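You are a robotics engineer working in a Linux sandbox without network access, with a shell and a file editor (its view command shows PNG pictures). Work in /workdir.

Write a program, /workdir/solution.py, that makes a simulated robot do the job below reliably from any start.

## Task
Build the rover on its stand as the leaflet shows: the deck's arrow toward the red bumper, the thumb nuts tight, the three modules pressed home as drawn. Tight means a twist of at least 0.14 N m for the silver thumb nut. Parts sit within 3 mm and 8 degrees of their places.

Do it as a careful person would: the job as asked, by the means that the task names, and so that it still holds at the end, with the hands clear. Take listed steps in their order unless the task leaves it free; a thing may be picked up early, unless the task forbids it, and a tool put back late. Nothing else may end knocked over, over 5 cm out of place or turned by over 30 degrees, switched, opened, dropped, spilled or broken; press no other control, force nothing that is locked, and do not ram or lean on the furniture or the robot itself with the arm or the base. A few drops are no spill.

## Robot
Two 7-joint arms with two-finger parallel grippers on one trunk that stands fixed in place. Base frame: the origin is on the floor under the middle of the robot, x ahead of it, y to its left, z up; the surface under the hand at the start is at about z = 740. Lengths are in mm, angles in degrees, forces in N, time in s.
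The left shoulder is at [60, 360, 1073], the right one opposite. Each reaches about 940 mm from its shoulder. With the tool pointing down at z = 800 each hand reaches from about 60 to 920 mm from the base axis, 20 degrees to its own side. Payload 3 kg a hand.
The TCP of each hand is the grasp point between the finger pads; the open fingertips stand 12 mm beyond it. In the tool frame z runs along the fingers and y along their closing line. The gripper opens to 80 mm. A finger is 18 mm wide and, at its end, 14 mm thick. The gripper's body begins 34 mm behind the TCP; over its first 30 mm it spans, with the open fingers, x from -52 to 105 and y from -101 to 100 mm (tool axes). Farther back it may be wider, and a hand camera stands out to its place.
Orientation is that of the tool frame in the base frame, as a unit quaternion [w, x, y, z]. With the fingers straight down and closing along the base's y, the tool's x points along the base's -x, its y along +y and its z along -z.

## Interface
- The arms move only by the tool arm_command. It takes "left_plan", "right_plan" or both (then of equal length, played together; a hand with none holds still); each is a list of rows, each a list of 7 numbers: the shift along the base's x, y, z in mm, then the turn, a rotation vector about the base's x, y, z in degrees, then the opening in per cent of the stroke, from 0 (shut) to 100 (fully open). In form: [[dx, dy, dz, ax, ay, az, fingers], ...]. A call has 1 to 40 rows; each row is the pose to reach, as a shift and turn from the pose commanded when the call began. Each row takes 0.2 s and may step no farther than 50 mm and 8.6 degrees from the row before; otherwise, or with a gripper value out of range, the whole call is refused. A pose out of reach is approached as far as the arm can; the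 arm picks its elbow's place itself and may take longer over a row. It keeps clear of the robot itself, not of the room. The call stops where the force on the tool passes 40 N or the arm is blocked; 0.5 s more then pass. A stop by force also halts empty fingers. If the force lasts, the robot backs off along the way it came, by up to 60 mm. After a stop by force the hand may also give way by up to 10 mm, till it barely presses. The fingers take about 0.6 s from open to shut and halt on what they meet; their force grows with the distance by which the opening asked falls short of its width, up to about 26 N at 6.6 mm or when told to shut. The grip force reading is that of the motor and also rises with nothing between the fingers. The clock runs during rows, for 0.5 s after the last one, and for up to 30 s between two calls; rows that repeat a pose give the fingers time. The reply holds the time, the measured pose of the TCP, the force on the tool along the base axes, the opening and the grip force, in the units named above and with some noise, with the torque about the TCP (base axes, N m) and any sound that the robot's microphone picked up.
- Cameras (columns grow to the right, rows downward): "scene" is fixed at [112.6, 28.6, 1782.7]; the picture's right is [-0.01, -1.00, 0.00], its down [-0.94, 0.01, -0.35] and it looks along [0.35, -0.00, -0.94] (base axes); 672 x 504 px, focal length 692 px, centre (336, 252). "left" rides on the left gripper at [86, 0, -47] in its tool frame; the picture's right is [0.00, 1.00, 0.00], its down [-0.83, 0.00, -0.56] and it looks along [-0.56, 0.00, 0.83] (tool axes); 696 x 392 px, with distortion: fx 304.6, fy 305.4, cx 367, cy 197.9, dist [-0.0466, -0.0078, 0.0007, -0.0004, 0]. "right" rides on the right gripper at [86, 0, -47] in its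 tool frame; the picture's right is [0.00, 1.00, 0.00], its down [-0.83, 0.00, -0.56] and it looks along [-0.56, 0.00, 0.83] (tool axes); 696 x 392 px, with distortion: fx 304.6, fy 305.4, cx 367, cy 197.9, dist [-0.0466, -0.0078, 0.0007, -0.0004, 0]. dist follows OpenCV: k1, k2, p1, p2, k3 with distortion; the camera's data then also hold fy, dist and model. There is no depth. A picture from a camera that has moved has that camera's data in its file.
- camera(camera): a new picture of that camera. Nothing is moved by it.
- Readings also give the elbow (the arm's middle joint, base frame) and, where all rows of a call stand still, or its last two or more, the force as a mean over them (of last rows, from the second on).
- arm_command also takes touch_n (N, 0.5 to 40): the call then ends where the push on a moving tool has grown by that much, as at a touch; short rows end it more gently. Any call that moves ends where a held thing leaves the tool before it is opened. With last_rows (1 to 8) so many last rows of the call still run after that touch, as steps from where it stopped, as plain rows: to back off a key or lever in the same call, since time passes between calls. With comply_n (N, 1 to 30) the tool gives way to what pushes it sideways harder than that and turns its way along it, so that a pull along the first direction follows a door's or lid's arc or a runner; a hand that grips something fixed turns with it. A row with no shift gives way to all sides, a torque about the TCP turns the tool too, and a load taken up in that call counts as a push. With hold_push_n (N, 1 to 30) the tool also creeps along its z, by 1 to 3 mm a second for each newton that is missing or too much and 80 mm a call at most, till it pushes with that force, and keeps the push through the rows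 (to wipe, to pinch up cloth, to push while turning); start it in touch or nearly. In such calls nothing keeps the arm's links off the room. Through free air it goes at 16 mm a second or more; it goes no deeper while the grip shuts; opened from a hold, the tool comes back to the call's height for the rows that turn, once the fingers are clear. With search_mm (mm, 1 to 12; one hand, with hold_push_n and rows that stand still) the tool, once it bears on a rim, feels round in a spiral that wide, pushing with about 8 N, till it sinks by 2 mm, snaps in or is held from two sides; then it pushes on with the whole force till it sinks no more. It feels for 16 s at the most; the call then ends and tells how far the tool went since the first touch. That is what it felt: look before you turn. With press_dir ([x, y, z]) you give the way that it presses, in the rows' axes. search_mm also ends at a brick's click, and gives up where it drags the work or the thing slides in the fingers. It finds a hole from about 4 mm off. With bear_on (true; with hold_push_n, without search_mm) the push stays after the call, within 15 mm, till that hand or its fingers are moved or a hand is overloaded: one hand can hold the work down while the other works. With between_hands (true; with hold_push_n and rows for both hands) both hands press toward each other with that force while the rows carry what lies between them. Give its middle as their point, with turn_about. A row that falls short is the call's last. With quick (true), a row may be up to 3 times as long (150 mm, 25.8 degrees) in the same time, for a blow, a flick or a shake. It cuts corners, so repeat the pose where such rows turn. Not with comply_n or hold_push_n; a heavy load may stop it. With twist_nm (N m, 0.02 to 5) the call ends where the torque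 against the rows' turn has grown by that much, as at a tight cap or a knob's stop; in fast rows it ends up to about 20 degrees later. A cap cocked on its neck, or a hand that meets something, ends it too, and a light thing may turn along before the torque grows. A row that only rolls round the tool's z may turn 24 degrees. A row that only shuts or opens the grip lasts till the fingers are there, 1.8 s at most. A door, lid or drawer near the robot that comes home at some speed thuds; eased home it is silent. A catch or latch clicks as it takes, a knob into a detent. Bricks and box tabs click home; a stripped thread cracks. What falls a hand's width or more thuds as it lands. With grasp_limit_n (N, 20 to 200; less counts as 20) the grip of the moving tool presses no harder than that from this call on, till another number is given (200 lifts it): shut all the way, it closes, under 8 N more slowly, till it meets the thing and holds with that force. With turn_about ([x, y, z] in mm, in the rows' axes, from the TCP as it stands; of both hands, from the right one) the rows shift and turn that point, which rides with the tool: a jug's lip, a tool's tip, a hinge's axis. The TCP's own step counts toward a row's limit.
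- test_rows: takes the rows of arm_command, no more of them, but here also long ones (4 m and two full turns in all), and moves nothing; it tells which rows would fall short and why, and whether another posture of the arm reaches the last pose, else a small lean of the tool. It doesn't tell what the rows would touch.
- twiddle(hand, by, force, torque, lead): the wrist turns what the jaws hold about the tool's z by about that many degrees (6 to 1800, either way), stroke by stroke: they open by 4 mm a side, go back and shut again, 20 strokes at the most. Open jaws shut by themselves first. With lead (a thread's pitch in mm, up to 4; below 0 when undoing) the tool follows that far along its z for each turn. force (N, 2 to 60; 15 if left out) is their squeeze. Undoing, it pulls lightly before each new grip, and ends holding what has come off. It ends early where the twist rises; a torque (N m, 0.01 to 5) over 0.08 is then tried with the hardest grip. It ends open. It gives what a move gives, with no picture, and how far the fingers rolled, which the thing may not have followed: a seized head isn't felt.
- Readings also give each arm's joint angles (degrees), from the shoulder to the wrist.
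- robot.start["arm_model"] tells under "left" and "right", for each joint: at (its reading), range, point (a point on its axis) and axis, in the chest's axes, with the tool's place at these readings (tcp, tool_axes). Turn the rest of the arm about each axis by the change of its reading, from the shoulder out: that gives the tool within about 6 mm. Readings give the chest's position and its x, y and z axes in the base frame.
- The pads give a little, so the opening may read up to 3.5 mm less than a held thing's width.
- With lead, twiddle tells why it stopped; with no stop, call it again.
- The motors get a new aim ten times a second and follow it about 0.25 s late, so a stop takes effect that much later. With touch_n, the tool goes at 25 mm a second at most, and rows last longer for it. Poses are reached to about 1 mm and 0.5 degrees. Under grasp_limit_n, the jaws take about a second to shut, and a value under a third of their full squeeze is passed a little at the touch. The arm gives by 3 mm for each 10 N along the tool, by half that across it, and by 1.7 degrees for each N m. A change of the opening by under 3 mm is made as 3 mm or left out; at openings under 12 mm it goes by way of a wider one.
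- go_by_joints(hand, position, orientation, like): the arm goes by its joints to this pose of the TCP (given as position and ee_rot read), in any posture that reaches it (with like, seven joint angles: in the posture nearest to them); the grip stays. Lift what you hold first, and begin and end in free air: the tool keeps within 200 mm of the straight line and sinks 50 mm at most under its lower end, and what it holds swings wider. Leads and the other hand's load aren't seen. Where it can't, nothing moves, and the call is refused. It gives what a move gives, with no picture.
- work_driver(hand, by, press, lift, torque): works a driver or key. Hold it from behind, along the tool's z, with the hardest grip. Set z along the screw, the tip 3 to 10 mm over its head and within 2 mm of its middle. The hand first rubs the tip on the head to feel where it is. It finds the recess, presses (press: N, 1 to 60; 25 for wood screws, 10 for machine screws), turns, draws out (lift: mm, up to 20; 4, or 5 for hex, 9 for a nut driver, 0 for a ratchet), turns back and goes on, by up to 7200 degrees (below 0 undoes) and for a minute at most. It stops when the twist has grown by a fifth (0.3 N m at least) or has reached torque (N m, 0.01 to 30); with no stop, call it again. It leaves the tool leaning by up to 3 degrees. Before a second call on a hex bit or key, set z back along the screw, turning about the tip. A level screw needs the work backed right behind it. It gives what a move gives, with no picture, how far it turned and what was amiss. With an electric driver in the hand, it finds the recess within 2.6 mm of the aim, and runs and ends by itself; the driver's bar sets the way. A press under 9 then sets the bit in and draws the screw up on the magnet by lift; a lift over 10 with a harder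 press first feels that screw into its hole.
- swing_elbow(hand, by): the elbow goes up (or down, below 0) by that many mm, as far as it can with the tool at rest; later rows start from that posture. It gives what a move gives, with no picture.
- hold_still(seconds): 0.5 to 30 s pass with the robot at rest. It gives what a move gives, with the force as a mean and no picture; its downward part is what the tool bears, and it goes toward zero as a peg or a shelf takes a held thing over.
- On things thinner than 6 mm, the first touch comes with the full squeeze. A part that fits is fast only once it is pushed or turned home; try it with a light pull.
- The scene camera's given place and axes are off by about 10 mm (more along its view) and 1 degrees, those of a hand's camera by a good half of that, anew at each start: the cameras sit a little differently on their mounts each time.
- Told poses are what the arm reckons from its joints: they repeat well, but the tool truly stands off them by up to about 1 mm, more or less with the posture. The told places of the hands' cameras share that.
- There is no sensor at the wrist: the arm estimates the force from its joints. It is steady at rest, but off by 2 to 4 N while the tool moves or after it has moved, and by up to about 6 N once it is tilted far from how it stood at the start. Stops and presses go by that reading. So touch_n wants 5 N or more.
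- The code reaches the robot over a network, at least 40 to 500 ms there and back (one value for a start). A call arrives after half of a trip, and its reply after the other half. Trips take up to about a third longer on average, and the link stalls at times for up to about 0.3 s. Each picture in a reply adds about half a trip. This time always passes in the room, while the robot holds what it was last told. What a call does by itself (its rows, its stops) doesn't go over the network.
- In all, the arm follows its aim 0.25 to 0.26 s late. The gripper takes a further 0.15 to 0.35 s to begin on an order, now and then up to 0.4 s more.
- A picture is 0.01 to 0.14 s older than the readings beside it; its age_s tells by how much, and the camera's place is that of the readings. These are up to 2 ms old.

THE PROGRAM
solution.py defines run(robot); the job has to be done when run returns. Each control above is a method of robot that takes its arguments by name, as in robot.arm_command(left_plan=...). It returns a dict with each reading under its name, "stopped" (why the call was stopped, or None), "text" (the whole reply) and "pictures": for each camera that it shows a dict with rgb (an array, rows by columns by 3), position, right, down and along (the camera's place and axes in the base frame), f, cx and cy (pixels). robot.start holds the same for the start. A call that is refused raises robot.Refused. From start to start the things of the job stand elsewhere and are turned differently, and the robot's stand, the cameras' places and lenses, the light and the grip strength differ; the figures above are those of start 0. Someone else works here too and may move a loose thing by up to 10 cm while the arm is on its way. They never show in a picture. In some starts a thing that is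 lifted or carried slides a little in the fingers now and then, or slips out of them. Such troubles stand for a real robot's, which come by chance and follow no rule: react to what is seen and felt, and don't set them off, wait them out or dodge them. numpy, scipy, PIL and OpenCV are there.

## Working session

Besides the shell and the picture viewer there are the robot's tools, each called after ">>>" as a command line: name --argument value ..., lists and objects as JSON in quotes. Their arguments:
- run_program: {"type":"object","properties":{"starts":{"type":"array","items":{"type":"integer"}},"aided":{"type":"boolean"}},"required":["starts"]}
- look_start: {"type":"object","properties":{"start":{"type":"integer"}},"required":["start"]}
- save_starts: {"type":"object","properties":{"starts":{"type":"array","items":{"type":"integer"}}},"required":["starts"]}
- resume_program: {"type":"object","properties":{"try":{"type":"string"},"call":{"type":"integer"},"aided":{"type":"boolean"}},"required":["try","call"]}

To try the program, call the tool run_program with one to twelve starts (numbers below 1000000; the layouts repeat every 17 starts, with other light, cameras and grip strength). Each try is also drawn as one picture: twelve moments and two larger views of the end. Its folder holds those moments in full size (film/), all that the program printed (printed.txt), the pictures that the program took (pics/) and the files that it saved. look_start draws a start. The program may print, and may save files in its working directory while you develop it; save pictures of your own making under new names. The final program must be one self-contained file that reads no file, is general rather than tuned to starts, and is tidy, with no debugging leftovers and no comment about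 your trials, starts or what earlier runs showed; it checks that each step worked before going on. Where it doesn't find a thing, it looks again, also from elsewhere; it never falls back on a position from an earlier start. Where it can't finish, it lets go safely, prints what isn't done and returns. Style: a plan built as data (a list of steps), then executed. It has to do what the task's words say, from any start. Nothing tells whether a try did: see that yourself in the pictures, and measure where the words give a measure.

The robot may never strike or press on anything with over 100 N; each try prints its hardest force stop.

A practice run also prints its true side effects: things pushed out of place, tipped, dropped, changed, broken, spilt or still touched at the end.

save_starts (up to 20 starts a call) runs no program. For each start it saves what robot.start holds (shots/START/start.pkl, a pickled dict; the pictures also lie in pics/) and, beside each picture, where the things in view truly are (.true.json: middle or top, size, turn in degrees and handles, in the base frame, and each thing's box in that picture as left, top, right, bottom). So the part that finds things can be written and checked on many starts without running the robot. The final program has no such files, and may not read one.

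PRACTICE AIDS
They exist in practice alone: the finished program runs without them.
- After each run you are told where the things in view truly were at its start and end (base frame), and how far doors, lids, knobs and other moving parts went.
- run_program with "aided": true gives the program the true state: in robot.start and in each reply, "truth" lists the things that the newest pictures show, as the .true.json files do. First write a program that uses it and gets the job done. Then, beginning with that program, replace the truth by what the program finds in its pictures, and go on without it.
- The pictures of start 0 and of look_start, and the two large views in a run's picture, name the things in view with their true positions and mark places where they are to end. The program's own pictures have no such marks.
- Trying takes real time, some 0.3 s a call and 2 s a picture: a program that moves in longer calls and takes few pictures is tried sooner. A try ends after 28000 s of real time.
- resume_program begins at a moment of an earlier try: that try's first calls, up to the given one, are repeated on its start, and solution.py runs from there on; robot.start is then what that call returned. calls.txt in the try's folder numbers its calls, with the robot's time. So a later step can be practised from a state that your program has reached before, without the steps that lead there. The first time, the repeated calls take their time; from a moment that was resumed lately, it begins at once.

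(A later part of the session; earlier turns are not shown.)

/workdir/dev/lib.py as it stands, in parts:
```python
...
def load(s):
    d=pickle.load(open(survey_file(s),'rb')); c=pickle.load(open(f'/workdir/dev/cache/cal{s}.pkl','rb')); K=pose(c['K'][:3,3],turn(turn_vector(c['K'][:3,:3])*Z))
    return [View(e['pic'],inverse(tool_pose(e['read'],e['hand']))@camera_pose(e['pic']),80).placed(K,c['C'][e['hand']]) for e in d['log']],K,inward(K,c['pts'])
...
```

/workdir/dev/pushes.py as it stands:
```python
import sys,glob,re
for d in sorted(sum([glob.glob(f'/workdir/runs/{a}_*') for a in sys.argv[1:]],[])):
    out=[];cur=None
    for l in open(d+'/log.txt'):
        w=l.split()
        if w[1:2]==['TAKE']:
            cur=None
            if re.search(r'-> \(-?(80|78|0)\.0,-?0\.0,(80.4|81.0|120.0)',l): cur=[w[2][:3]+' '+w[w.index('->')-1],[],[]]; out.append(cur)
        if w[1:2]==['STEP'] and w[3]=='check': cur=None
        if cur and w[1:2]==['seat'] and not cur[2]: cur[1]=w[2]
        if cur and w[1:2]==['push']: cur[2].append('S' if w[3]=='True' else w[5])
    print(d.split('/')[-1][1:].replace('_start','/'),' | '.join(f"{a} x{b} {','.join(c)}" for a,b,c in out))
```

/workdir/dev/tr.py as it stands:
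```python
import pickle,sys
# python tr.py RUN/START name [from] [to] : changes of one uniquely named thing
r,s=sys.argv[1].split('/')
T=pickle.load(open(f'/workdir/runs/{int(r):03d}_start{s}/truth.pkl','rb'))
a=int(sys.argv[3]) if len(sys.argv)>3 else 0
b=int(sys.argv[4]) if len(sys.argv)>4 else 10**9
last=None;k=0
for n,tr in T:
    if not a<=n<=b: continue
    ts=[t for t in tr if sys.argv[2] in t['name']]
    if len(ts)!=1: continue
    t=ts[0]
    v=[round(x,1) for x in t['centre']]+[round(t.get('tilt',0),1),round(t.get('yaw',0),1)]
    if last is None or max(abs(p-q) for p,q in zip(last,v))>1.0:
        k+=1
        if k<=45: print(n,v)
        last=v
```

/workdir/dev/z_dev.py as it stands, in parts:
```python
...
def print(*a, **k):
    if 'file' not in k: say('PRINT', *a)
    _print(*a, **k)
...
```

```bash
cd /workdir/dev; ./L 24/107 1148 1275 | cut -c1-150 | grep -v "^#[0-9]* fit" | head -150; python tr.py 24/107 "rover deck" 1000 | head; python - <<'E'
import pickle
T=pickle.load(open('/workdir/runs/024_start107/truth.pkl','rb'))
print(sorted({t['name'] for n,tr in T for t in tr}))
E
```

```text
#1148   . arm r 6 [440.8,13.1,818.1] F [-0.4,-1.4,-1.2] op 60.0 0.1 q[41,23,3,130,-3,26,-101]
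#1148 TAKE range sensor (-81.7,-168.6,14.0 t90) right c4.3 w46 op60/60 45/45 -> (0.0,-0.0,120.0 t0)
#1149   . arm r 3 [433.1,17.9,848.0] F [0.1,-1.0,0.9] op 60.0 0.1 q[43,18,1,131,0,30,-89]
#1151   look
#1152   . go_ r 0 [405.5,35.2,800.9] F [-0.5,-3.9,-1.2] op 60.0 0.1 q[62,29,-3,124,-63,49,-34]
#1154   look
#1154   confirm range sensor 1.65/0.60 -0.3 -0.4 -0.8 0.7 -2.1 0.4
#1154   identify [ -79.6 -165.2   17. ] range sensor 1.68/0.58 (-81.6,-168.5,13.6 t96)
#1154  refind 0.1 0.1 -0.4 3.3 -5.5 0.3
#1155   . arm r 6 [422.3,26.0,780.1] F [0.4,-3.7,-1.1] op 60.0 0.0 q[63,34,-4,121,-66,54,-34]
#1156   . arm r 1 [420.7,25.3,780.0] F [0.6,-3.4,-0.7] op 60.0 0.0 q[64,34,-4,121,-66,54,-33]
#1157   . arm r 1 [422.0,26.4,780.2] F [-0.6,-3.5,-0.9] op 60.0 0.1 q[63,34,-4,121,-66,54,-34]
#1158   . arm r 1 [421.3,25.8,779.8] F [-0.6,-2.3,-1.2] op 60.0 0.1 q[63,34,-4,121,-66,53,-34]
#1158   settle True 4 0.0 -0.3 -0.2 -0.5 0.3 0.1
#1159   . arm r 5 [434.4,17.2,767.8] F [0.2,-3.1,-0.8] op 60.0 0.0 q[62,36,-5,120,-68,52,-33]
#1159   settle True 1 -0.1 0.0 0.5 0.2 0.2 0.0
#1160   . arm r 2 [434.4,17.2,766.8] F [1.1,-3.2,-0.8] op 45.3 25.7 q[62,36,-5,120,-68,52,-33]
#1161   . arm r 6 [434.1,16.7,790.5] F [0.3,-3.0,-3.5] op 45.3 26.1 q[62,32,-5,122,-67,53,-35]
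#1162   . arm r 6 [434.0,16.6,910.4] F [-0.3,-1.9,-2.7] op 45.3 25.4 q[61,16,-3,127,-61,60,-46]
#1163   . go_ r 0 [607.8,-78.7,911.1] F [-1.0,0.1,-3.1] op 45.3 26.0 q[16,22,3,118,67,44,-123]
#1164   . arm r 3 [607.7,-78.6,884.3] F [0.1,0.1,-0.8] op 45.3 25.6 q[15,25,4,117,69,43,-126]
#1166   look
#1166   fit fit_held 0.46 -0.0 0.4 0.8 -0.0 0.2 0.0
#1166   fit fit_held 0.36 -0.0 0.4 -1.0 0.0 -0.1 0.0
#1166   fit fit_held 0.23 -0.0 0.2 0.5 0.0 -0.2 -0.0
#1166   fit fit_held 0.33 -0.0 0.2 -1.0 -0.0 0.2 0.1
#1166   fit fit_held 0.16 -0.0 -0.1 -0.4 0.0 -0.0 -0.0
#1166   fit fit_held 0.19 -0.0 0.2 -0.7 -0.0 -0.0 0.0
#1166   fit fit_held 0.13 -0.0 0.3 -0.4 0.0 0.0 0.0
#1166   fit fit_held 0.70 -2.6 0.1 0.8 0.2 -9.3 0.0
#1166  held -2.6 0.5 1.7 0.2 -9.1 0.1
#1166   fit locate_seat 0.96 -0.0 -0.3 0.2 -0.0 0.0 -0.0
#1166   fit locate_seat 0.94 -0.0 -0.3 0.2 -0.0 -0.0 -0.1
#1166  seat -0.0 -0.3 0.2 -0.0 0.0 -0.0
#1167   . arm r 3 [607.6,-83.1,886.3] F [0.0,-1.6,-2.1] op 45.3 25.6 q[20,23,1,118,58,39,-115]
#1169   look
#1169   fit fit_held 0.74 0.0 -0.0 -0.0 0.1 0.0 -0.0
#1169   fit fit_held 0.73 -0.0 -0.0 -1.9 0.1 0.0 -0.1
#1169   fit fit_held 0.74 0.0 -0.0 1.9 0.1 -0.0 -0.0
#1169   fit fit_held 0.25 -0.0 0.0 -0.7 0.1 0.0 -0.0
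#1169   fit fit_held 0.27 0.0 -0.1 0.4 -0.0 -0.1 -0.0
#1169   fit fit_held 0.22 -0.0 -0.1 -1.2 0.0 0.0 -0.0
#1169   fit fit_held 0.12 -0.0 -0.3 -0.3 -0.0 0.0 -0.0
#1169   fit fit_held 0.80 -0.4 -0.0 0.1 0.1 -0.5 -0.0
#1169  held 0.0 -0.0 -0.0 0.1 0.0 -0.0
#1169   fit locate_seat 0.91 0.0 -0.3 0.2 -0.0 -0.0 -0.0
#1169   fit locate_seat 0.91 0.1 -0.3 0.2 -0.0 -0.0 -0.1
#1169  seat 0.0 -0.3 0.2 -0.0 -0.0 -0.0
#1170   . arm r 3 [607.8,-83.4,875.7] F [-0.4,-1.0,-1.2] op 45.3 25.7 q[19,25,2,117,59,38,-116]
#1170   settle True 1 0.1 0.0 -0.4 -0.1 0.2 -0.0
#1171   . arm r 1 [607.4,-83.2,874.8] F [-0.6,-0.8,-1.0] op 45.3 25.7 q[19,25,2,117,59,38,-116]
#1172   . arm r 1 [607.4,-83.2,874.1] F [-0.4,-0.5,0.2] op 45.3 25.5 q[19,25,2,117,59,38,-117]
#1173   . arm r 1 [607.8,-83.3,873.1] F [0.6,1.3,1.4] op 45.3 25.4 q[19,25,2,117,59,38,-117]
#1174   . arm r 1 [607.6,-83.4,872.8] F [2.2,1.1,2.8] op 45.3 26.0 q[19,25,2,117,59,38,-117]
#1175   . arm r 1 [607.4,-83.2,872.4] F [2.4,1.3,4.9] op 45.3 25.6 q[19,25,2,117,60,38,-117]
#1176   . arm r 1 [607.4,-83.3,872.0] F [1.5,1.2,7.0] op 45.3 25.5 q[19,25,2,117,60,38,-117]
#1177   . arm r 1 [607.6,-83.4,871.8] F [0.3,0.7,9.2] op 45.3 25.4 q[19,25,2,117,60,38,-118]
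#1178   . arm r 1 [607.6,-83.4,870.9] F [-0.1,0.6,10.1] op 45.3 26.2 q[19,25,2,117,60,38,-118]
#1179   . arm r 1 [607.6,-83.4,870.8] F [-0.6,0.5,11.6] op 45.3 25.7 q[19,25,2,117,60,38,-118]
#1180   . arm r 1 [607.4,-83.6,870.4] F [0.9,0.7,12.9] op 45.3 25.6 q[19,25,2,117,60,38,-118]
#1181   . arm r 1 [607.4,-83.8,870.1] F [0.1,0.2,15.3] op 45.3 25.3 q[19,25,2,117,60,38,-118]
#1182   . arm r 1 [607.4,-83.8,869.7] F [-0.7,0.2,17.2] op 45.3 25.9 q[19,25,2,117,60,38,-118]
#1183   . arm r 1 [607.4,-84.1,869.4] F [-1.4,0.0,19.2] op 45.3 25.9 q[19,25,2,117,60,38,-118]
#1184   . arm r 1 [607.4,-84.9,868.8] F [-2.0,-1.0,20.3] op 45.3 26.0 q[19,26,2,117,60,38,-119]
#1185   . arm r 1 [607.3,-85.2,868.5] F [-0.6,-0.2,22.2] op 45.3 26.0 q[18,26,2,118,61,37,-119]
#1186   . arm r 1 [607.5,-85.3,867.8] F [-0.7,-0.1,24.2] op 45.3 25.5 q[18,26,2,118,61,37,-119]
#1187   . arm r 1 [607.4,-85.2,866.6] F [-0.5,0.1,24.1] op 45.6 25.7 q[18,26,2,118,61,37,-119]
#1188   . arm r 1 [607.4,-85.4,864.3] F [-0.5,0.6,22.4] op 45.3 25.4 q[18,26,3,117,61,37,-119]
#1189   . arm r 1 [607.2,-85.3,862.5] F [0.2,1.3,21.0] op 45.3 25.9 q[18,26,3,117,61,37,-119]
#1189  push snap False above -4.6 F [ 0.2  1.3 21. ]
#1190   . arm r 5 [607.4,-85.2,862.6] F [-1.7,1.3,-0.3] op 45.3 25.7 q[19,26,2,117,60,37,-118]
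#1191   . arm r 2 [607.4,-85.2,862.6] F [-1.2,0.2,-0.9] op 60.3 0.0 q[19,26,2,117,60,37,-118]
#1192   . arm r 6 [608.1,-114.8,903.3] F [0.1,-0.5,-1.7] op 60.3 0.1 q[17,20,0,120,56,41,-116]
#1194   look
#1194   fit locate_seat 0.83 0.0 -0.5 0.1 -0.0 -0.0 -0.0
#1194   fit locate_seat 0.86 0.2 -0.5 0.2 -0.0 -0.0 -0.1
#1194  seat 0.0 -0.5 0.1 -0.0 -0.0 -0.0
#1194   confirm range sensor 1.11/0.52 -1.0 0.1 -0.1 -0.3 0.9 -0.5
#1194   confirm range sensor 1.22/0.76 -1.0 0.1 0.4 -0.1 8.2 -0.9
#1194   confirm range sensor 0.64/0.46 0.3 0.4 -0.8 -0.1 -4.1 0.2
#1195   . arm r 2 [608.1,-114.6,903.0] F [0.1,-0.5,-1.6] op 80.1 0.1 q[17,20,0,120,56,41,-116]
#1196   . go_ r 0 [597.6,-75.5,946.6] F [0.4,-1.2,-1.1] op 80.1 0.1 q[24,18,3,113,-1,48,-166]
#1198   look
#1199   . go_ r 0 [608.2,-59.3,947.1] F [-1.0,-1.9,1.0] op 80.1 0.1 q[29,21,0,109,0,49,-46]
#1201   look
#1202   . go_ r 0 [617.2,-77.5,947.1] F [-1.3,-0.8,-1.5] op 80.1 0.0 q[27,20,0,109,0,49,71]
#1204   look
#1204   fit locate_seat 0.64 0.5 -0.3 -0.0 -0.0 0.0 -0.0
#1204   fit locate_seat 0.66 0.6 -0.3 -0.0 -0.0 0.0 -0.1
#1204  seat 0.5 -0.3 -0.0 -0.0 0.0 -0.0
#1204   confirm range sensor 0.72/0.59 1.2 -0.2 2.5 0.5 5.9 0.3
#1204   confirm range sensor 0.73/0.59 1.2 -0.2 0.1 0.4 6.0 0.3
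#1204   confirm range sensor 0.66/0.41 0.6 -0.3 -0.9 -0.1 5.3 -0.2
#1204   confirm range sensor 0.72/0.57 1.6 -0.5 2.5 0.2 6.2 0.3
#1204   identify [  3.   0. 116.] range sensor 0.73/0.60 (1.6,-0.6,122.8 t7)
#1204  refind 1.6 -0.6 2.8 -0.3 7.0 0.3
#1204 PRINT place the range sensor: the range sensor doesn't sit in its place
#1206   . go_ r 0 [512.6,-39.8,960.7] F [0.5,-0.4,-0.3] op 80.1 0.0 q[33,9,2,124,0,46,80]
#1208   look
#1209   . go_ r 0 [524.7,-103.0,960.9] F [-0.3,-1.5,0.2] op 80.1 0.1 q[29,5,0,129,0,44,-46]
#1211   look
#1212   . go_ r 0 [574.2,-60.9,961.1] F [-0.4,-1.0,0.5] op 80.1 0.0 q[27,15,3,115,-1,49,-164]
#1214   look
#1214   fit follow_board 0.87 0.1 -0.1 -0.3 0.0 -0.0 -0.0
#1214   fit follow_board 0.85 0.2 -0.2 -0.0 0.0 -0.0 -0.0
#1214 TAKE range sensor (1.6,-0.6,122.8 t7) right c0.0 w46 op60/60 1/8 -> (0.0,0.0,120.0 t0)
#1215   . go_ r 0 [618.1,-69.9,949.2] F [-0.8,-0.9,-0.2] op 80.1 0.2 q[28,21,0,108,0,50,27]
#1217   look
#1218   . arm r 2 [618.1,-69.9,949.3] F [-0.8,-0.8,-0.2] op 60.0 0.1 q[28,21,0,108,0,50,27]
#1219   . go_ r 0 [607.6,-71.3,913.4] F [0.0,0.0,0.1] op 60.0 0.1 q[24,23,3,110,-2,46,-61]
#1221   look
#1221   confirm range sensor 0.81/0.59 -0.6 -0.1 -0.6 0.4 2.3 -0.5
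#1221   identify [  4.1  -0.6 118.5] range sensor 0.79/0.59 (1.0,-0.6,122.2 t9)
#1221  refind -0.6 -0.0 -0.6 0.4 2.4 -0.5
#1222   . arm r 7 [607.1,-72.1,883.1] F [-0.2,0.6,0.9] op 60.0 0.1 q[25,25,2,113,1,40,-63]
#1222   settle True 1 0.2 0.2 0.4 0.1 0.2 0.1
#1223   . arm r 5 [606.9,-71.1,862.9] F [-0.6,-0.1,0.7] op 60.0 0.0 q[25,27,2,113,1,38,-63]
#1223   settle True 1 -0.1 -0.0 0.2 0.1 0.2 0.1
#1224   . arm r 2 [607.4,-71.1,863.0] F [0.3,0.2,0.4] op 45.9 26.0 q[25,27,2,112,1,38,-63]
#1225   . arm r 6 [613.9,-63.7,885.9] F [-0.5,-0.3,-0.5] op 45.9 26.0 q[25,26,2,110,1,41,-63]
#1226   . arm r 3 [607.7,-69.4,880.2] F [0.4,-0.7,0.2] op 45.9 26.4 q[30,28,-1,108,-8,47,-55]
#1228   look
#1228   fit fit_held 0.51 -0.0 0.5 -0.9 -0.1 -0.0 0.1
#1228   fit fit_held 0.22 0.0 0.1 0.1 -0.0 0.0 0.0
#1228   fit fit_held 0.55 0.0 0.5 0.5 -0.0 0.2 0.0
#1228   fit fit_held 0.21 -0.0 -0.1 0.0 -0.0 0.0 0.0
#1228   fit fit_held 0.15 -0.0 0.1 -0.5 -0.0 0.0 0.0
#1228   fit fit_held 0.15 0.0 -0.1 0.1 0.0 -0.0 -0.0
#1228   fit fit_held 0.14 -0.0 0.0 -0.6 0.1 0.0 -0.0
#1228   fit fit_held 0.62 0.9 0.0 -0.9 -0.2 -3.2 -0.0
#1228  held -0.0 0.5 -0.9 -0.1 -0.0 0.1
#1228   fit locate_seat 0.01 0.0 -0.0 0.0 -0.0 -0.0 -0.0
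#1228   fit locate_seat 0.15 0.3 2.5 -0.0 -0.0 -0.0 -0.0
#1228  seat 0.0 0.0 0.0 0.0 0.0 0.0
#1229   . arm r 3 [608.5,-70.2,869.4] F [-0.5,-0.7,1.9] op 45.9 26.3 q[30,29,-1,108,-8,46,-55]
#1230   . arm r 1 [607.8,-69.7,869.4] F [0.5,-0.3,1.4] op 45.9 26.3 q[30,29,-1,108,-8,46,-54]
#1231   . arm r 1 [607.9,-69.9,869.3] F [0.7,-0.1,1.7] op 45.9 26.0 q[30,29,-1,108,-8,46,-54]
#1232   . arm r 1 [608.2,-71.2,869.2] F [0.7,-0.9,0.9] op 45.9 26.2 q[30,29,-1,108,-7,46,-55]
#1233   . arm r 1 [607.1,-69.2,869.0] F [-0.6,-1.8,0.0] op 45.9 26.3 q[30,29,-1,108,-8,46,-54]
#1233   settle True 5 -1.0 -0.9 -0.2 0.3 -0.2 0.3
#1234   . arm r 1 [608.1,-69.4,867.7] F [0.0,-1.4,0.6] op 45.9 25.9 q[30,29,-1,108,-8,46,-54]
#1235   . arm r 1 [607.9,-70.2,866.1] F [-0.5,-1.5,0.6] op 45.9 26.2 q[30,29,-1,108,-8,45,-54]
#1236   . arm r 1 [607.8,-70.0,865.1] F [-0.7,-1.4,1.1] op 45.9 26.1 q[30,29,-1,108,-8,45,-54]
#1237   . arm r 1 [607.8,-70.1,864.0] F [-0.5,-1.1,1.2] op 45.9 26.6 q[30,29,-1,108,-8,45,-54]
#1238   . arm r 1 [607.4,-70.0,862.1] F [0.0,-1.2,1.5] op 45.9 25.8 q[30,29,-1,108,-8,45,-54]
#1239   . arm r 1 [607.2,-71.1,861.2] F [-0.3,-1.1,0.8] op 45.9 26.5 q[30,29,-1,108,-8,45,-54]
#1240   . arm r 1 [606.0,-70.9,859.6] F [0.0,-0.9,0.1] op 45.9 26.2 q[30,29,-1,109,-8,45,-54]
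#1241   . arm r 1 [606.1,-70.8,858.8] F [-0.1,-1.1,-0.2] op 45.9 25.6 q[30,29,-1,109,-8,44,-54]
#1242   . arm r 1 [606.1,-70.6,857.9] F [-0.4,-1.3,1.9] op 45.9 26.2 q[30,30,-1,109,-8,44,-54]
#1243   . arm r 1 [606.1,-70.5,857.9] F [-1.0,-1.9,4.6] op 45.9 26.1 q[30,30,-1,109,-8,44,-54]
1000 [608.0, -68.0, 827.0, 0, -91.0]
1225 [611.0, -57.0, 835.0, 4, -90.0]
1226 [613.0, -55.0, 835.0, 0, -91.0]
['blue work t-shirt', 'deck spacer', 'leaflet', 'motor driver', 'range sensor', 'rover battery', 'rover chassis', 'rover controller', 'rover deck', 'rover work board', 'silver thumb nut', 'wheel drive']
```

```bash
cd /workdir/dev; python tr.py 24/107 "range sensor" 1100 1275 | head -45; sed -n '/^def way_out/,/^def drag_targets/p' src/g_plan.py
```

```text
1100 [502.0, -487.0, 749.0, 90, -105.0]
1103 [501.0, -487.0, 750.0, 90, 167.0]
1104 [501.0, -487.0, 772.0, 90, -176.0]
1105 [501.0, -487.0, 856.0, 90, 168.0]
1106 [443.0, -8.0, 852.0, 93, 128.0]
1107 [443.0, -8.0, 775.0, 93, 128.0]
1110 [443.0, -8.0, 758.0, 93, 132.0]
1111 [444.0, -8.0, 757.0, 90, 0.0]
1139 [443.0, -9.0, 758.0, 90, -138.0]
1140 [443.0, -9.0, 780.0, 90, 15.0]
1141 [443.0, -9.0, 790.0, 90, -130.0]
1142 [443.0, 12.0, 790.0, 89, -33.0]
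1143 [443.0, 12.0, 778.0, 88, -30.0]
1146 [443.0, 12.0, 758.0, 89, -33.0]
1147 [443.0, 12.0, 757.0, 90, 0.0]
1160 [443.0, 12.0, 758.0, 90, -118.0]
1161 [442.0, 11.0, 781.0, 90, -98.0]
1162 [442.0, 11.0, 900.0, 87, -1.0]
1163 [608.0, -65.0, 902.0, 14, -90.0]
1164 [608.0, -65.0, 876.0, 14, -90.0]
1167 [608.0, -71.0, 876.0, 5, -90.0]
1170 [608.0, -71.0, 865.0, 5, -90.0]
1172 [608.0, -71.0, 863.0, 5, -90.0]
1176 [608.0, -71.0, 861.0, 5, -90.0]
1181 [608.0, -71.0, 859.0, 6, -90.0]
1183 [608.0, -72.0, 859.0, 8, -90.0]
1185 [608.0, -72.0, 858.0, 10, -90.0]
1225 [614.0, -65.0, 882.0, 7, -90.0]
1226 [608.0, -71.0, 876.0, 2, -90.0]
1229 [609.0, -72.0, 866.0, 2, -90.0]
1233 [607.0, -71.0, 865.0, 3, -90.0]
1235 [608.0, -72.0, 862.0, 2, -90.0]
1237 [608.0, -72.0, 860.0, 2, -90.0]
1238 [607.0, -72.0, 858.0, 2, -90.0]
1240 [606.0, -73.0, 856.0, 2, -90.0]
1242 [606.0, -72.0, 854.0, 2, -90.0]
1254 [605.0, -75.0, 852.0, 12, -90.0]
1256 [612.0, -84.0, 828.0, 81, -131.0]
def way_out(kind, where, tool, width, relief):
    """The least shift that brings a grasped part and the fingers out from under whatever hangs over them."""
    rays = 3 * Z + np.array([[far * turn(a) @ X for far in (0, 3, 6, 10, 15, 21, 28, 36, 45)] for a in ROUND])
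    shifts = rays.reshape(-1, 3)
    points, fingers = carried(moved(where, shifts), kind.skin), finger_points(moved(tool, shifts), width)
    covered = np.maximum(np.mean(points[..., 2] < relief.wider[1].at(points), 1), 0.01)
    covered += 0.3 * (headroom(relief.wider[1], fingers) < 0)
    sunken = -clearance(relief, points)
    hand = np.concatenate([fingers, carried(moved(tool, shifts), PALM_SHELL)], 1)
    blocked = (sunken > max(sunken[0], 0) + 1) + 0.05 * np.sum(clearance(relief.wider[1], hand[:, :, None]) < 1.2, 1)
    costs = covered + 0.002 * length(shifts) + np.maximum.accumulate(blocked.reshape(rays.shape[:2]), 1).ravel()
    return shifts[costs.argmin()]


def drag_targets(kind, where, relief, arms):
```

```bash
cd /workdir/dev; python - <<'E'
import pickle
for s in (13,102,104,105,106,107,109,112,114,116):
    T=pickle.load(open(f'/workdir/runs/024_start{s}/truth.pkl','rb'))
    out=[]
    for nm in ('rover controller','motor driver','range sensor','rover deck','rover battery'):
        t=[t for n,tr in T for t in tr if t['name']==nm][-1]
        out.append(f"{nm.split()[-1]} z{t['centre'][2]:.0f} t{t.get('tilt',0)} y{t.get('yaw')}")
    print(s,' | '.join(out))
print(t)
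E
python pushes.py 024 2>&1 | cut -c1-200 | head -14
```

```text
24/102 con 6/0 x1.2 S | mot 16/15 x0.4 S | ran 45/45 x0.4 S
24/104 con 10/8 x1.3 S | mot 0/0 x0.8 S | ran 45/45 x0.1 S
24/105 con 4/0 x[]  | con 11/0 x[]  | con 3/0 x0.7 S | mot 15/15 x[]  | mot 8/23 x-0.5 S | ran 45/45 x[]  | ran 45/45 x0.1 S
24/106 con 8/0 x[]  | con 0/0 x-0.0 S | mot 22/7 x-0.2 S | ran 45/45 x-0.1 S
24/107 con 8/7 x0.6 S | mot 16/15 x0.2 S | ran 45/45 x[]  | ran 45/45 x0.0 -4.6 | ran 1/8 x0.0 -13.5
24/109 con 0/0 x0.1 S | mot 16/15 x0.0 S | ran 45/45 x[]  | ran 45/45 x-0.5 7.1,7.2,S
24/112 con 3/0 x0.6 S | mot 0/0 x-0.5 S | ran 2/0 x[]  | ran 2/0 x[]  | ran 3/0 x-0.4 7.3,1.6,S
24/114 con 0/0 x1.3 S | mot 1/0 x1.4 S | ran 45/45 x1.1 S
24/116 con 15/15 x1.6 S | mot 22/8 x0.4 S | ran 45/45 x0.4 S
24/13 con 1/0 x[]  | con 3/0 x0.3 S | mot 22/23 x0.7 S | ran 45/45 x0.2 STraceback (most recent call last):
  File "<stdin>", line 6, in <module>
IndexError: list index out of range
```

```bash
cd /workdir/dev; cat src/g_plan.py
```

```text
# ---------------------------------------------------------------- planning grasps

Reach = namedtuple("Reach", "cost tool opening")
Transfer = namedtuple("Transfer", "cost arm width held pick put")
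Drag = namedtuple("Drag", "cost arm tool opening shift")


def shell(shape, step):
    """Points all over a shape, its corners among them."""
    points = []
    for solid in shape.solids:
        ticks = [np.linspace(-1, 1, int(np.ceil(2 * half / step)) + 1) for half in solid.half]
        cube = np.array([p for p in itertools.product(*ticks) if max(map(abs, p[:2])) == 1 or p[2] == 1])
        if solid.axis == 2:
            cube = cube[(cube[:, 2] == 1) | (np.arange(len(cube)) % 5 == 0)]
            cube[:, :2] /= np.maximum(length(cube[:, :2]), 1)[:, None]
        points.append(solid.centre + cube * solid.half)
    points = np.concatenate(points)
    return points[shape.distance(points + 0.1 * Z) > -0.05]


FINGER_SHELL, PALM_SHELL = shell(FINGER, 4.4), shell(PALM, 9)
FEELERS = np.array([(x, side * y, FINGERTIP) for side in (-1, 1) for x in (-9, 9) for y in (0, 14)]
                   + [(x, y, -34) for x in (-20, 20) for y in (-95, -50, 0, 50, 95)])
FEELER_SIDES = np.repeat([-1, 1, 0], [4, 4, 10])
GAPS = np.array([7, 4.5, 2.5])
# How a transfer may depart from a square grasp: by a turn about the tool's axes with which the jaws come at the part,
# to right it as they shut, and by an angle about their closing line by which they leave it tipped, to right itself.
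SKEWS = [np.r_[askew, 0] for askew in (0 * Z, 13 * Z, -13 * Z, 12 * X, -12 * X, 25 * Z, -25 * Z)]
ODD_SKEWS = [np.array([x, y, z, 0]) for z in (0, -6, 6, -19, 19, -33, 33) for x in (0, -9, 9) for y in (-2.5, 2.5)]
TIPS = [np.array([0, 0, 0, tip]) for tip in (-10, 10, -25, 25, -40, 40)]
DISC = np.array([r * turn(a) @ X for r in np.linspace(0, 1, 6) for a in ROUND])
HOPELESS = 10.0


def finger_points(tools, openings):
    openings = np.broadcast_to(openings, len(tools))[:, None]
    return np.concatenate([carried(tools @ finger, FINGER_SHELL) for finger in finger_poses(openings)], 1)


def headroom(relief, points):
    return (points[..., 2] - relief.at(points)).min(-1)


def clearance(relief, points):
    """Like headroom, but points may also pass under an overhang."""
    high = points[..., 2]
    under = np.minimum(high - relief.at(points, 1), -relief.at(points, 2) - high)
    return np.maximum(high - relief.at(points), under).min(-1)


def crowding(relief, tools, openings):
    """How tight these poses are for the hand: 0 with room all round, infinite where it would touch."""
    costs, palm = np.full(len(tools), np.inf), carried(tools, PALM_SHELL)
    free = (headroom(relief.wider[4], palm) > 2) & (palm[..., 0].max(1) < WALL - 30)
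    palm, fingers = palm[free], finger_points(tools[free], np.broadcast_to(openings, len(tools))[free])
    low = clearance(relief.wider[1], fingers)
    costs[free] = (np.where(low > 1.2, 0.4 * ramp(low, 3, 1.2), np.inf)
                   + 1.2 * (clearance(relief.wider[2], fingers) < 1) + 0.5 * (clearance(relief.wider[4], fingers) < 1)
                   + 1.0 * (headroom(relief.wider[6], palm) < 3) + 0.5 * ramp(headroom(relief.wider[10], palm), 10, 2))
    for failed in relief.shunned:
        parallel = abs(np.sum(tools[:, :3, :3] * failed[:3, :3], 1)).min(1) > np.cos(np.radians(20))
        costs += 1.5 * parallel * (length(tools[:, :3, 3] - failed[:3, 3]) < 12)
    return costs


def slant(downward):
    """The cost of a tool that doesn't point straight down, from the downward part of its axis."""
    degrees = np.degrees(np.arccos(np.clip(downward, -1, 1)))
    return np.where(degrees < 70, (degrees / 45) ** 2 + 3 * ramp(degrees, 50, 70), np.inf)


def best_reaches(relief, arms, tools, widths, costs, spans=None, gaps=GAPS):
    """For each arm and each row of alternative tool poses: the best of them, and how far the jaws can open there.

    The shut jaws are a width apart; open, they have to clear the part's span, which is more where it lies askew.
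    """
    live = np.isfinite(costs)
    choices = np.minimum((widths if spans is None else spans)[np.nonzero(live)[0]] + 2 * gaps[:, None], STROKE)
    tight = np.array([extra + crowding(relief, tools[live], choice) for choice, extra in zip(choices, (0, 0.15, 0.6))])
    openings, total = np.zeros(costs.shape), costs.copy()
    openings[live], total[live] = tight.argmin(0).choose(choices), costs[live] + tight.min(0)
    live = np.isfinite(total)
    total[live] += np.where(clearance(relief, finger_points(tools[live], widths[np.nonzero(live)[0]] + 1)) < 0, np.inf, 0)
    for back in (12, 28, 50):
        live = np.isfinite(total)
        total[live] += 0.3 * crowding(relief, backed_off(tools[live], back), openings[live])
    live, reaches = np.isfinite(total), []
    for arm in arms:
        mine = total.copy()
        if live.any():
            mine[live] += np.maximum(arm.strain(tools[live]), arm.strain(moved(backed_off(tools[live], 50), 60 * Z)))
        best = np.arange(len(tools)), mine.argmin(1)
        reaches.append(Reach(mine[best], tools[best], openings[best]))
    return reaches


def rough_costs(grasps, poses, relief):
    """For each grasp and each pose of the part: the cost of the tool's slant, infinite where the hand plainly collides."""
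    costs = slant(-grasps.tools[:, :3, 2] @ poses[:, 2, :3].T)
    spread = np.minimum(grasps.widths / 2 + GAPS[-1], STROKE / 2)[:, None, None] * FEELER_SIDES[:, None] * Y
    feelers = (FEELERS + spread) @ grasps.tools[:, :3, :3].swapaxes(1, 2) + grasps.tools[:, None, :3, 3]
    for column, where in zip(costs.T, poses):
        live = np.flatnonzero(np.isfinite(column))
        column[live[clearance(relief.wider[1], outward(where, feelers[live])) < 1.2]] = np.inf
    return costs


def search_transfer(kind, start, goals, relief, arms, askew, enough):
    """The best transfer with this skew that costs less than enough."""
    def skewed(grasps):
        slope = np.radians(length(askew[::2]))
        return grasps._replace(tools=grasps.tools @ pose(axes=turn(askew[:3])),
                               widths=grasps.widths / np.cos(slope) + 18 * np.tan(slope))

    def tipped(grasps):
        middles = np.einsum("nji,nj->ni", grasps.tools[:, :3, :3], kind.shape.middle - grasps.tools[:, :3, 3])
        return grasps._replace(tools=grasps.tools @ pose(middles, turn(askew[3] * Y)) @ pose(-middles))

    starts = start @ kind.alike
    ends = np.concatenate([goal @ kind.alike[:len(ROUND)] for _, goal in goals])
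    picks = rough_costs(skewed(kind.grasps), starts, relief)
    picks += 3 * (kind.grasps.tools[:, :3, 1] @ starts[:, 2, :3].T) ** 2 * kind.round
    live = np.isfinite(picks.min(1)) & (skewed(kind.grasps).widths < STROKE - 5)
    grasps, picks = Grasps(*(column[live] for column in kind.grasps)), picks[live]
    puts = 1.3 * rough_costs(tipped(grasps), ends, relief)
    puts += np.repeat([cost for cost, _ in goals], len(ends) // len(goals))
    bounds, best = grasps.costs + picks.min(1) + puts.min(1), None
    order = np.lexsort((bounds, grasps.families))
    ranks = np.arange(len(order)) - np.searchsorted(grasps.families[order], grasps.families[order])
    order = order[np.isin(ranks, (0, 1, 3, 7, 15, 31))]
    order, batch = order[np.argsort(bounds[order])], max(12, 400 // len(ends))
    for number in range(8):
        chosen, order = order[:batch * 2 ** number:2 ** number], order[batch * 2 ** number:]
        chosen = chosen[bounds[chosen] + skew_cost(askew) < enough - 0.15]
        if not len(chosen):
            break
        some = Grasps(*(column[chosen] for column in grasps))
        taking = best_reaches(relief, arms, starts @ skewed(some).tools[:, None], some.widths, picks[chosen],
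                              skewed(some).widths)
        hopeless = np.where(np.isfinite(np.min([reach.cost for reach in taking], 0)), 0, np.inf)
        leaving = best_reaches(relief, arms, ends @ tipped(some).tools[:, None], some.widths,
                               puts[chosen] + hopeless[:, None])
        for arm, pick, put in zip(arms, taking, leaving):
            costs = some.costs + pick.cost + put.cost + skew_cost(askew) + 0.15 * arms.index(arm)
            k = costs.argmin()
            if costs[k] < enough:
                enough = costs[k]
                best = Transfer(costs[k], arm, some.widths[k], inverse(some.tools[k]),
                                *(Reach(*(column[k] for column in reach)) for reach in (pick, put)))
    return best


def skew_cost(askew):
    return abs(askew) @ (0.16, 0.1, 0.1, 0.03)


def best_transfer(kind, start, goals, relief, arms, enough=HOPELESS, skews=SKEWS):
    """The best way for one hand to take a part from a pose to one of the goals, each a cost with a pose."""
    best = None
    for askew in skews:
        if skew_cost(askew) + 1 < enough:
            best = search_transfer(kind, start, goals, relief, arms, askew, enough) or best
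            enough = best.cost if best else enough
    return best


def lowered(kind, where, relief):
    """A part's pose once it has come straight down onto what is under it."""
    return moved(where, -headroom(relief, outward(where, kind.skin)) * Z)


def tipping_angle(kind, rest):
    """How far an evenly built part can be tipped from a rest and still falls back onto it; 0 for other parts."""
    degrees = np.arange(0, 90, 3)
    ups = turn(np.array(ROUND))[:, None] @ turn(np.outer(degrees, X)) @ Z @ turn_onto(Z, rest).T
    heights = np.max(ups @ (kind.shape.middle - kind.skin).T, -1)
    rising = heights.max(1) > heights[:, 0] + 0.5
    return degrees[heights[rising].argmax(1)].min() if len(kind.alike) > 1 else 0


def toppled(kind, where, relief):
    """A part's pose once it has come down onto the nearest of its steady sides."""
    ups = np.concatenate(kind.steady_rests @ (where @ kind.alike)[:, :3, :3].swapaxes(1, 2))
    axes = turn_onto(ups[ups[:, 2].argmax()], Z) @ where[:3, :3]
    return lowered(kind, pose(outward(where, kind.shape.middle) - axes @ kind.shape.middle, axes), relief)


def free_places(kind, relief):
    """Level places on the mat or the blocks where a part can be set down: those with the most room round them."""
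    mat = [(x, y, MAT_TOP) for x in range(-340, 341, 10) for y in range(-175, 40, 10) if y < -125 or abs(x) > 210]
    places = np.array(mat + [(x, y, MAT_TOP + 22) for x, y in BLOCKS if kind.shape.radius < 32], float)
    level = relief.at(places[:, None] + 12 * DISC).min(1) > places[:, 2] - 1
    level &= BARE_BENCH.at(places[:, None] + 0.8 * (kind.shape.radius + 8) * DISC).min(1) > MAT_TOP - 1
    for room in (45, 30, 20, 10, 0, -6):
        free = level & (relief.wider[6].at(places[:, None] + (kind.shape.radius + room) * DISC).max(1) < places[:, 2] + 1)
        if free.sum() > 15:
            break
    return places[free]


def stops_for(kind, rest, near, relief, count):
    """Poses, turned every way, in which a part can be set down with one side up."""
    places = free_places(kind, relief)
    nearness = np.exp(-length(places - near) / 120)
    for yaw in RANDOM.uniform(0, 360) + 137.5 * np.arange(count if len(places) else 0):
        axes = turn(yaw * Z) @ turn_onto(rest, Z)
        yield lowered(kind, pose(RANDOM.choice(places, p=nearness / nearness.sum()) - axes @ kind.shape.middle, axes), relief)


def best_turnover(kind, start, relief, arms, later):
    """The best way to tip a circuit board from its back onto its side, or to bring it to where that can be done."""
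    near = np.r_[np.mean(BLOCKS, 0), MAT_TOP]
    sides = [(0, stop) for rest in kind.steady_rests[1:3] for stop in stops_for(kind, rest, near, later, 40)]
    direct, backs = best_transfer(kind, start, sides, relief, arms, skews=TIPS[2:]), []
    for stop in () if direct else stops_for(kind, -Z, near, later, 60):
        onward = best_transfer(kind, stop, sides, later, arms, HOPELESS - 1, TIPS[4:])
        backs += [(onward.cost, stop)] if onward else []
    return best_transfer(kind, start, backs, relief, arms, 2.5 * HOPELESS) if backs else direct


def best_stopover(kind, start, goals, relief, arms, later):
    """The best way to set a part down so that a new grasp takes it to its goal, or at least nearer to upright.

    later is the relief as it will be when the part is taken up again.
    """
    if kind.shape in (CONTROLLER, DRIVER) and start[2, 2] < -0.7:
        return best_turnover(kind, start, relief, arms, later)
    aloft, options = [(0, moved(start, 100 * Z))], []
    for skews in (SKEWS, ODD_SKEWS):
        skews = [askew for askew in skews if search_transfer(kind, start, aloft, relief, arms, askew, HOPELESS + 5)]
        if skews:
            break
    for rest in kind.steady_rests if skews else ():
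        stops = []
        for stop in stops_for(kind, rest, start[:3, 3], later, 14):
            onward = best_transfer(kind, stop, goals, later, arms, 7, SKEWS[:1])
            stops.append((1.5 * onward.cost if onward else 12 + angle(rest, Z) / 20, stop))
            if sum(cost < 12 for cost, _ in stops) > 5:
                break
        tips = [skews[0] + tip for tip in TIPS if abs(tip[3]) < 0.65 * tipping_angle(kind, rest)]
        enough = HOPELESS + 5 + min((cost for cost, _ in stops), default=0)
        first = stops and best_transfer(kind, start, stops, relief, arms, enough, skews[:7] + tips)
        options += [first] if first else []
        if first and first.cost < 12:
            break
    return min(options, key=lambda option: option.cost, default=None)


def way_out(kind, where, tool, width, relief):
    """The least shift that brings a grasped part and the fingers out from under whatever hangs over them."""
    rays = 3 * Z + np.array([[far * turn(a) @ X for far in (0, 3, 6, 10, 15, 21, 28, 36, 45)] for a in ROUND])
    shifts = rays.reshape(-1, 3)
    points, fingers = carried(moved(where, shifts), kind.skin), finger_points(moved(tool, shifts), width)
    covered = np.maximum(np.mean(points[..., 2] < relief.wider[1].at(points), 1), 0.01)
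    covered += 0.3 * (headroom(relief.wider[1], fingers) < 0)
    sunken = -clearance(relief, points)
    hand = np.concatenate([fingers, carried(moved(tool, shifts), PALM_SHELL)], 1)
    blocked = (sunken > max(sunken[0], 0) + 1) + 0.05 * np.sum(clearance(relief.wider[1], hand[:, :, None]) < 1.2, 1)
    costs = covered + 0.002 * length(shifts) + np.maximum.accumulate(blocked.reshape(rays.shape[:2]), 1).ravel()
    return shifts[costs.argmin()]


def drag_targets(kind, where, relief, arms):
    """Shifts of a part along rays, and their costs: how far each leaves it from where it can well be grasped."""
    spot = outward(where, kind.shape.middle)
    shifts = np.array([[far * turn(a) @ X for far in range(0, 91, 10)] for a in ROUND])
    sunken = -clearance(relief, outward(where, kind.skin) + shifts[..., None, :])
    brink = (BARE_BENCH.at(spot + shifts - 20 * Y) < -1) & (shifts[..., 1] < -1)
    free = np.cumsum((sunken > max(sunken[0, 0], 0) + 1.5) | brink, 1) == 0
    costs = 20 + np.mean(np.maximum(relief.at((spot + shifts)[..., None, :] + 60 * DISC), 0), -1)
    for shift in shifts[:, 3::3][free[:, 3::3]]:
        there = moved(where, shift)
        transfer = best_transfer(kind, there, [(0, moved(there, 100 * Z))], relief, arms, skews=SKEWS[:1])
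        if transfer:
            costs = np.minimum(costs, transfer.cost + length(shifts - shift) / 6)
    return shifts, np.where(free, costs + length(shifts) / 25, np.inf)


def best_drag(kind, where, relief, arms):
    """How the fingertips can drag a part by its top toward where it can be grasped; one that rolls, they cradle."""
    spot, rolls = outward(where, kind.shape.middle), kind.round and abs(where[2, 2]) < 0.3
    opening = 1.4 * kind.shape.high[0] * rolls
    axes = np.array([tool_axes(yaw, lean) for yaw in range(0, 360, 10) for lean in (-6, -3, 0, 15, 30, 38, 45)])
    axes = axes[rolls * abs(axes[:, :, 1] @ where[:3, 2]) < 0.3]
    offsets = np.array([(x, y, -FINGERTIP) for x in (2, 8, 14)[:3 - rolls] for y in ((0,) if rolls else (0, -11, 11))])
    tools = np.concatenate(pose(spot, axes) @ pose(offsets)[:, None])
    gaps = headroom(BARE_BENCH.plus([(kind.shape, where)]), finger_points(tools, opening))
    tools = moved(tools, -np.outer(gaps + 0.5, Z))
    costs = slant(-tools[:, 2, 2]) + np.repeat(length(offsets[:, :2]) / 20, len(axes))
    reaches = best_reaches(relief, arms, tools[:, None], np.full(len(tools), opening), costs[:, None], gaps=0 * GAPS[:1])
    costs = np.array([reach.cost for reach in reaches])
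    shifts, worth = drag_targets(kind, where, relief, arms)
    options = []
    for which, k in np.transpose(np.unravel_index(np.argsort(costs, axis=None)[:30], costs.shape)):
        tight = crowding(relief, moved(tools[k], shifts.reshape(-1, 3)), opening).reshape(worth.shape)
        total = (costs[which, k] + np.maximum.accumulate(tight, 1) + worth)[:, 1:]
        options.append(Drag(total.min(), arms[which], tools[k], opening, shifts[:, 1:].reshape(-1, 3)[total.argmin()]))
    return min((drag for drag in options if np.isfinite(drag.cost)), key=lambda drag: drag.cost, default=None)
```

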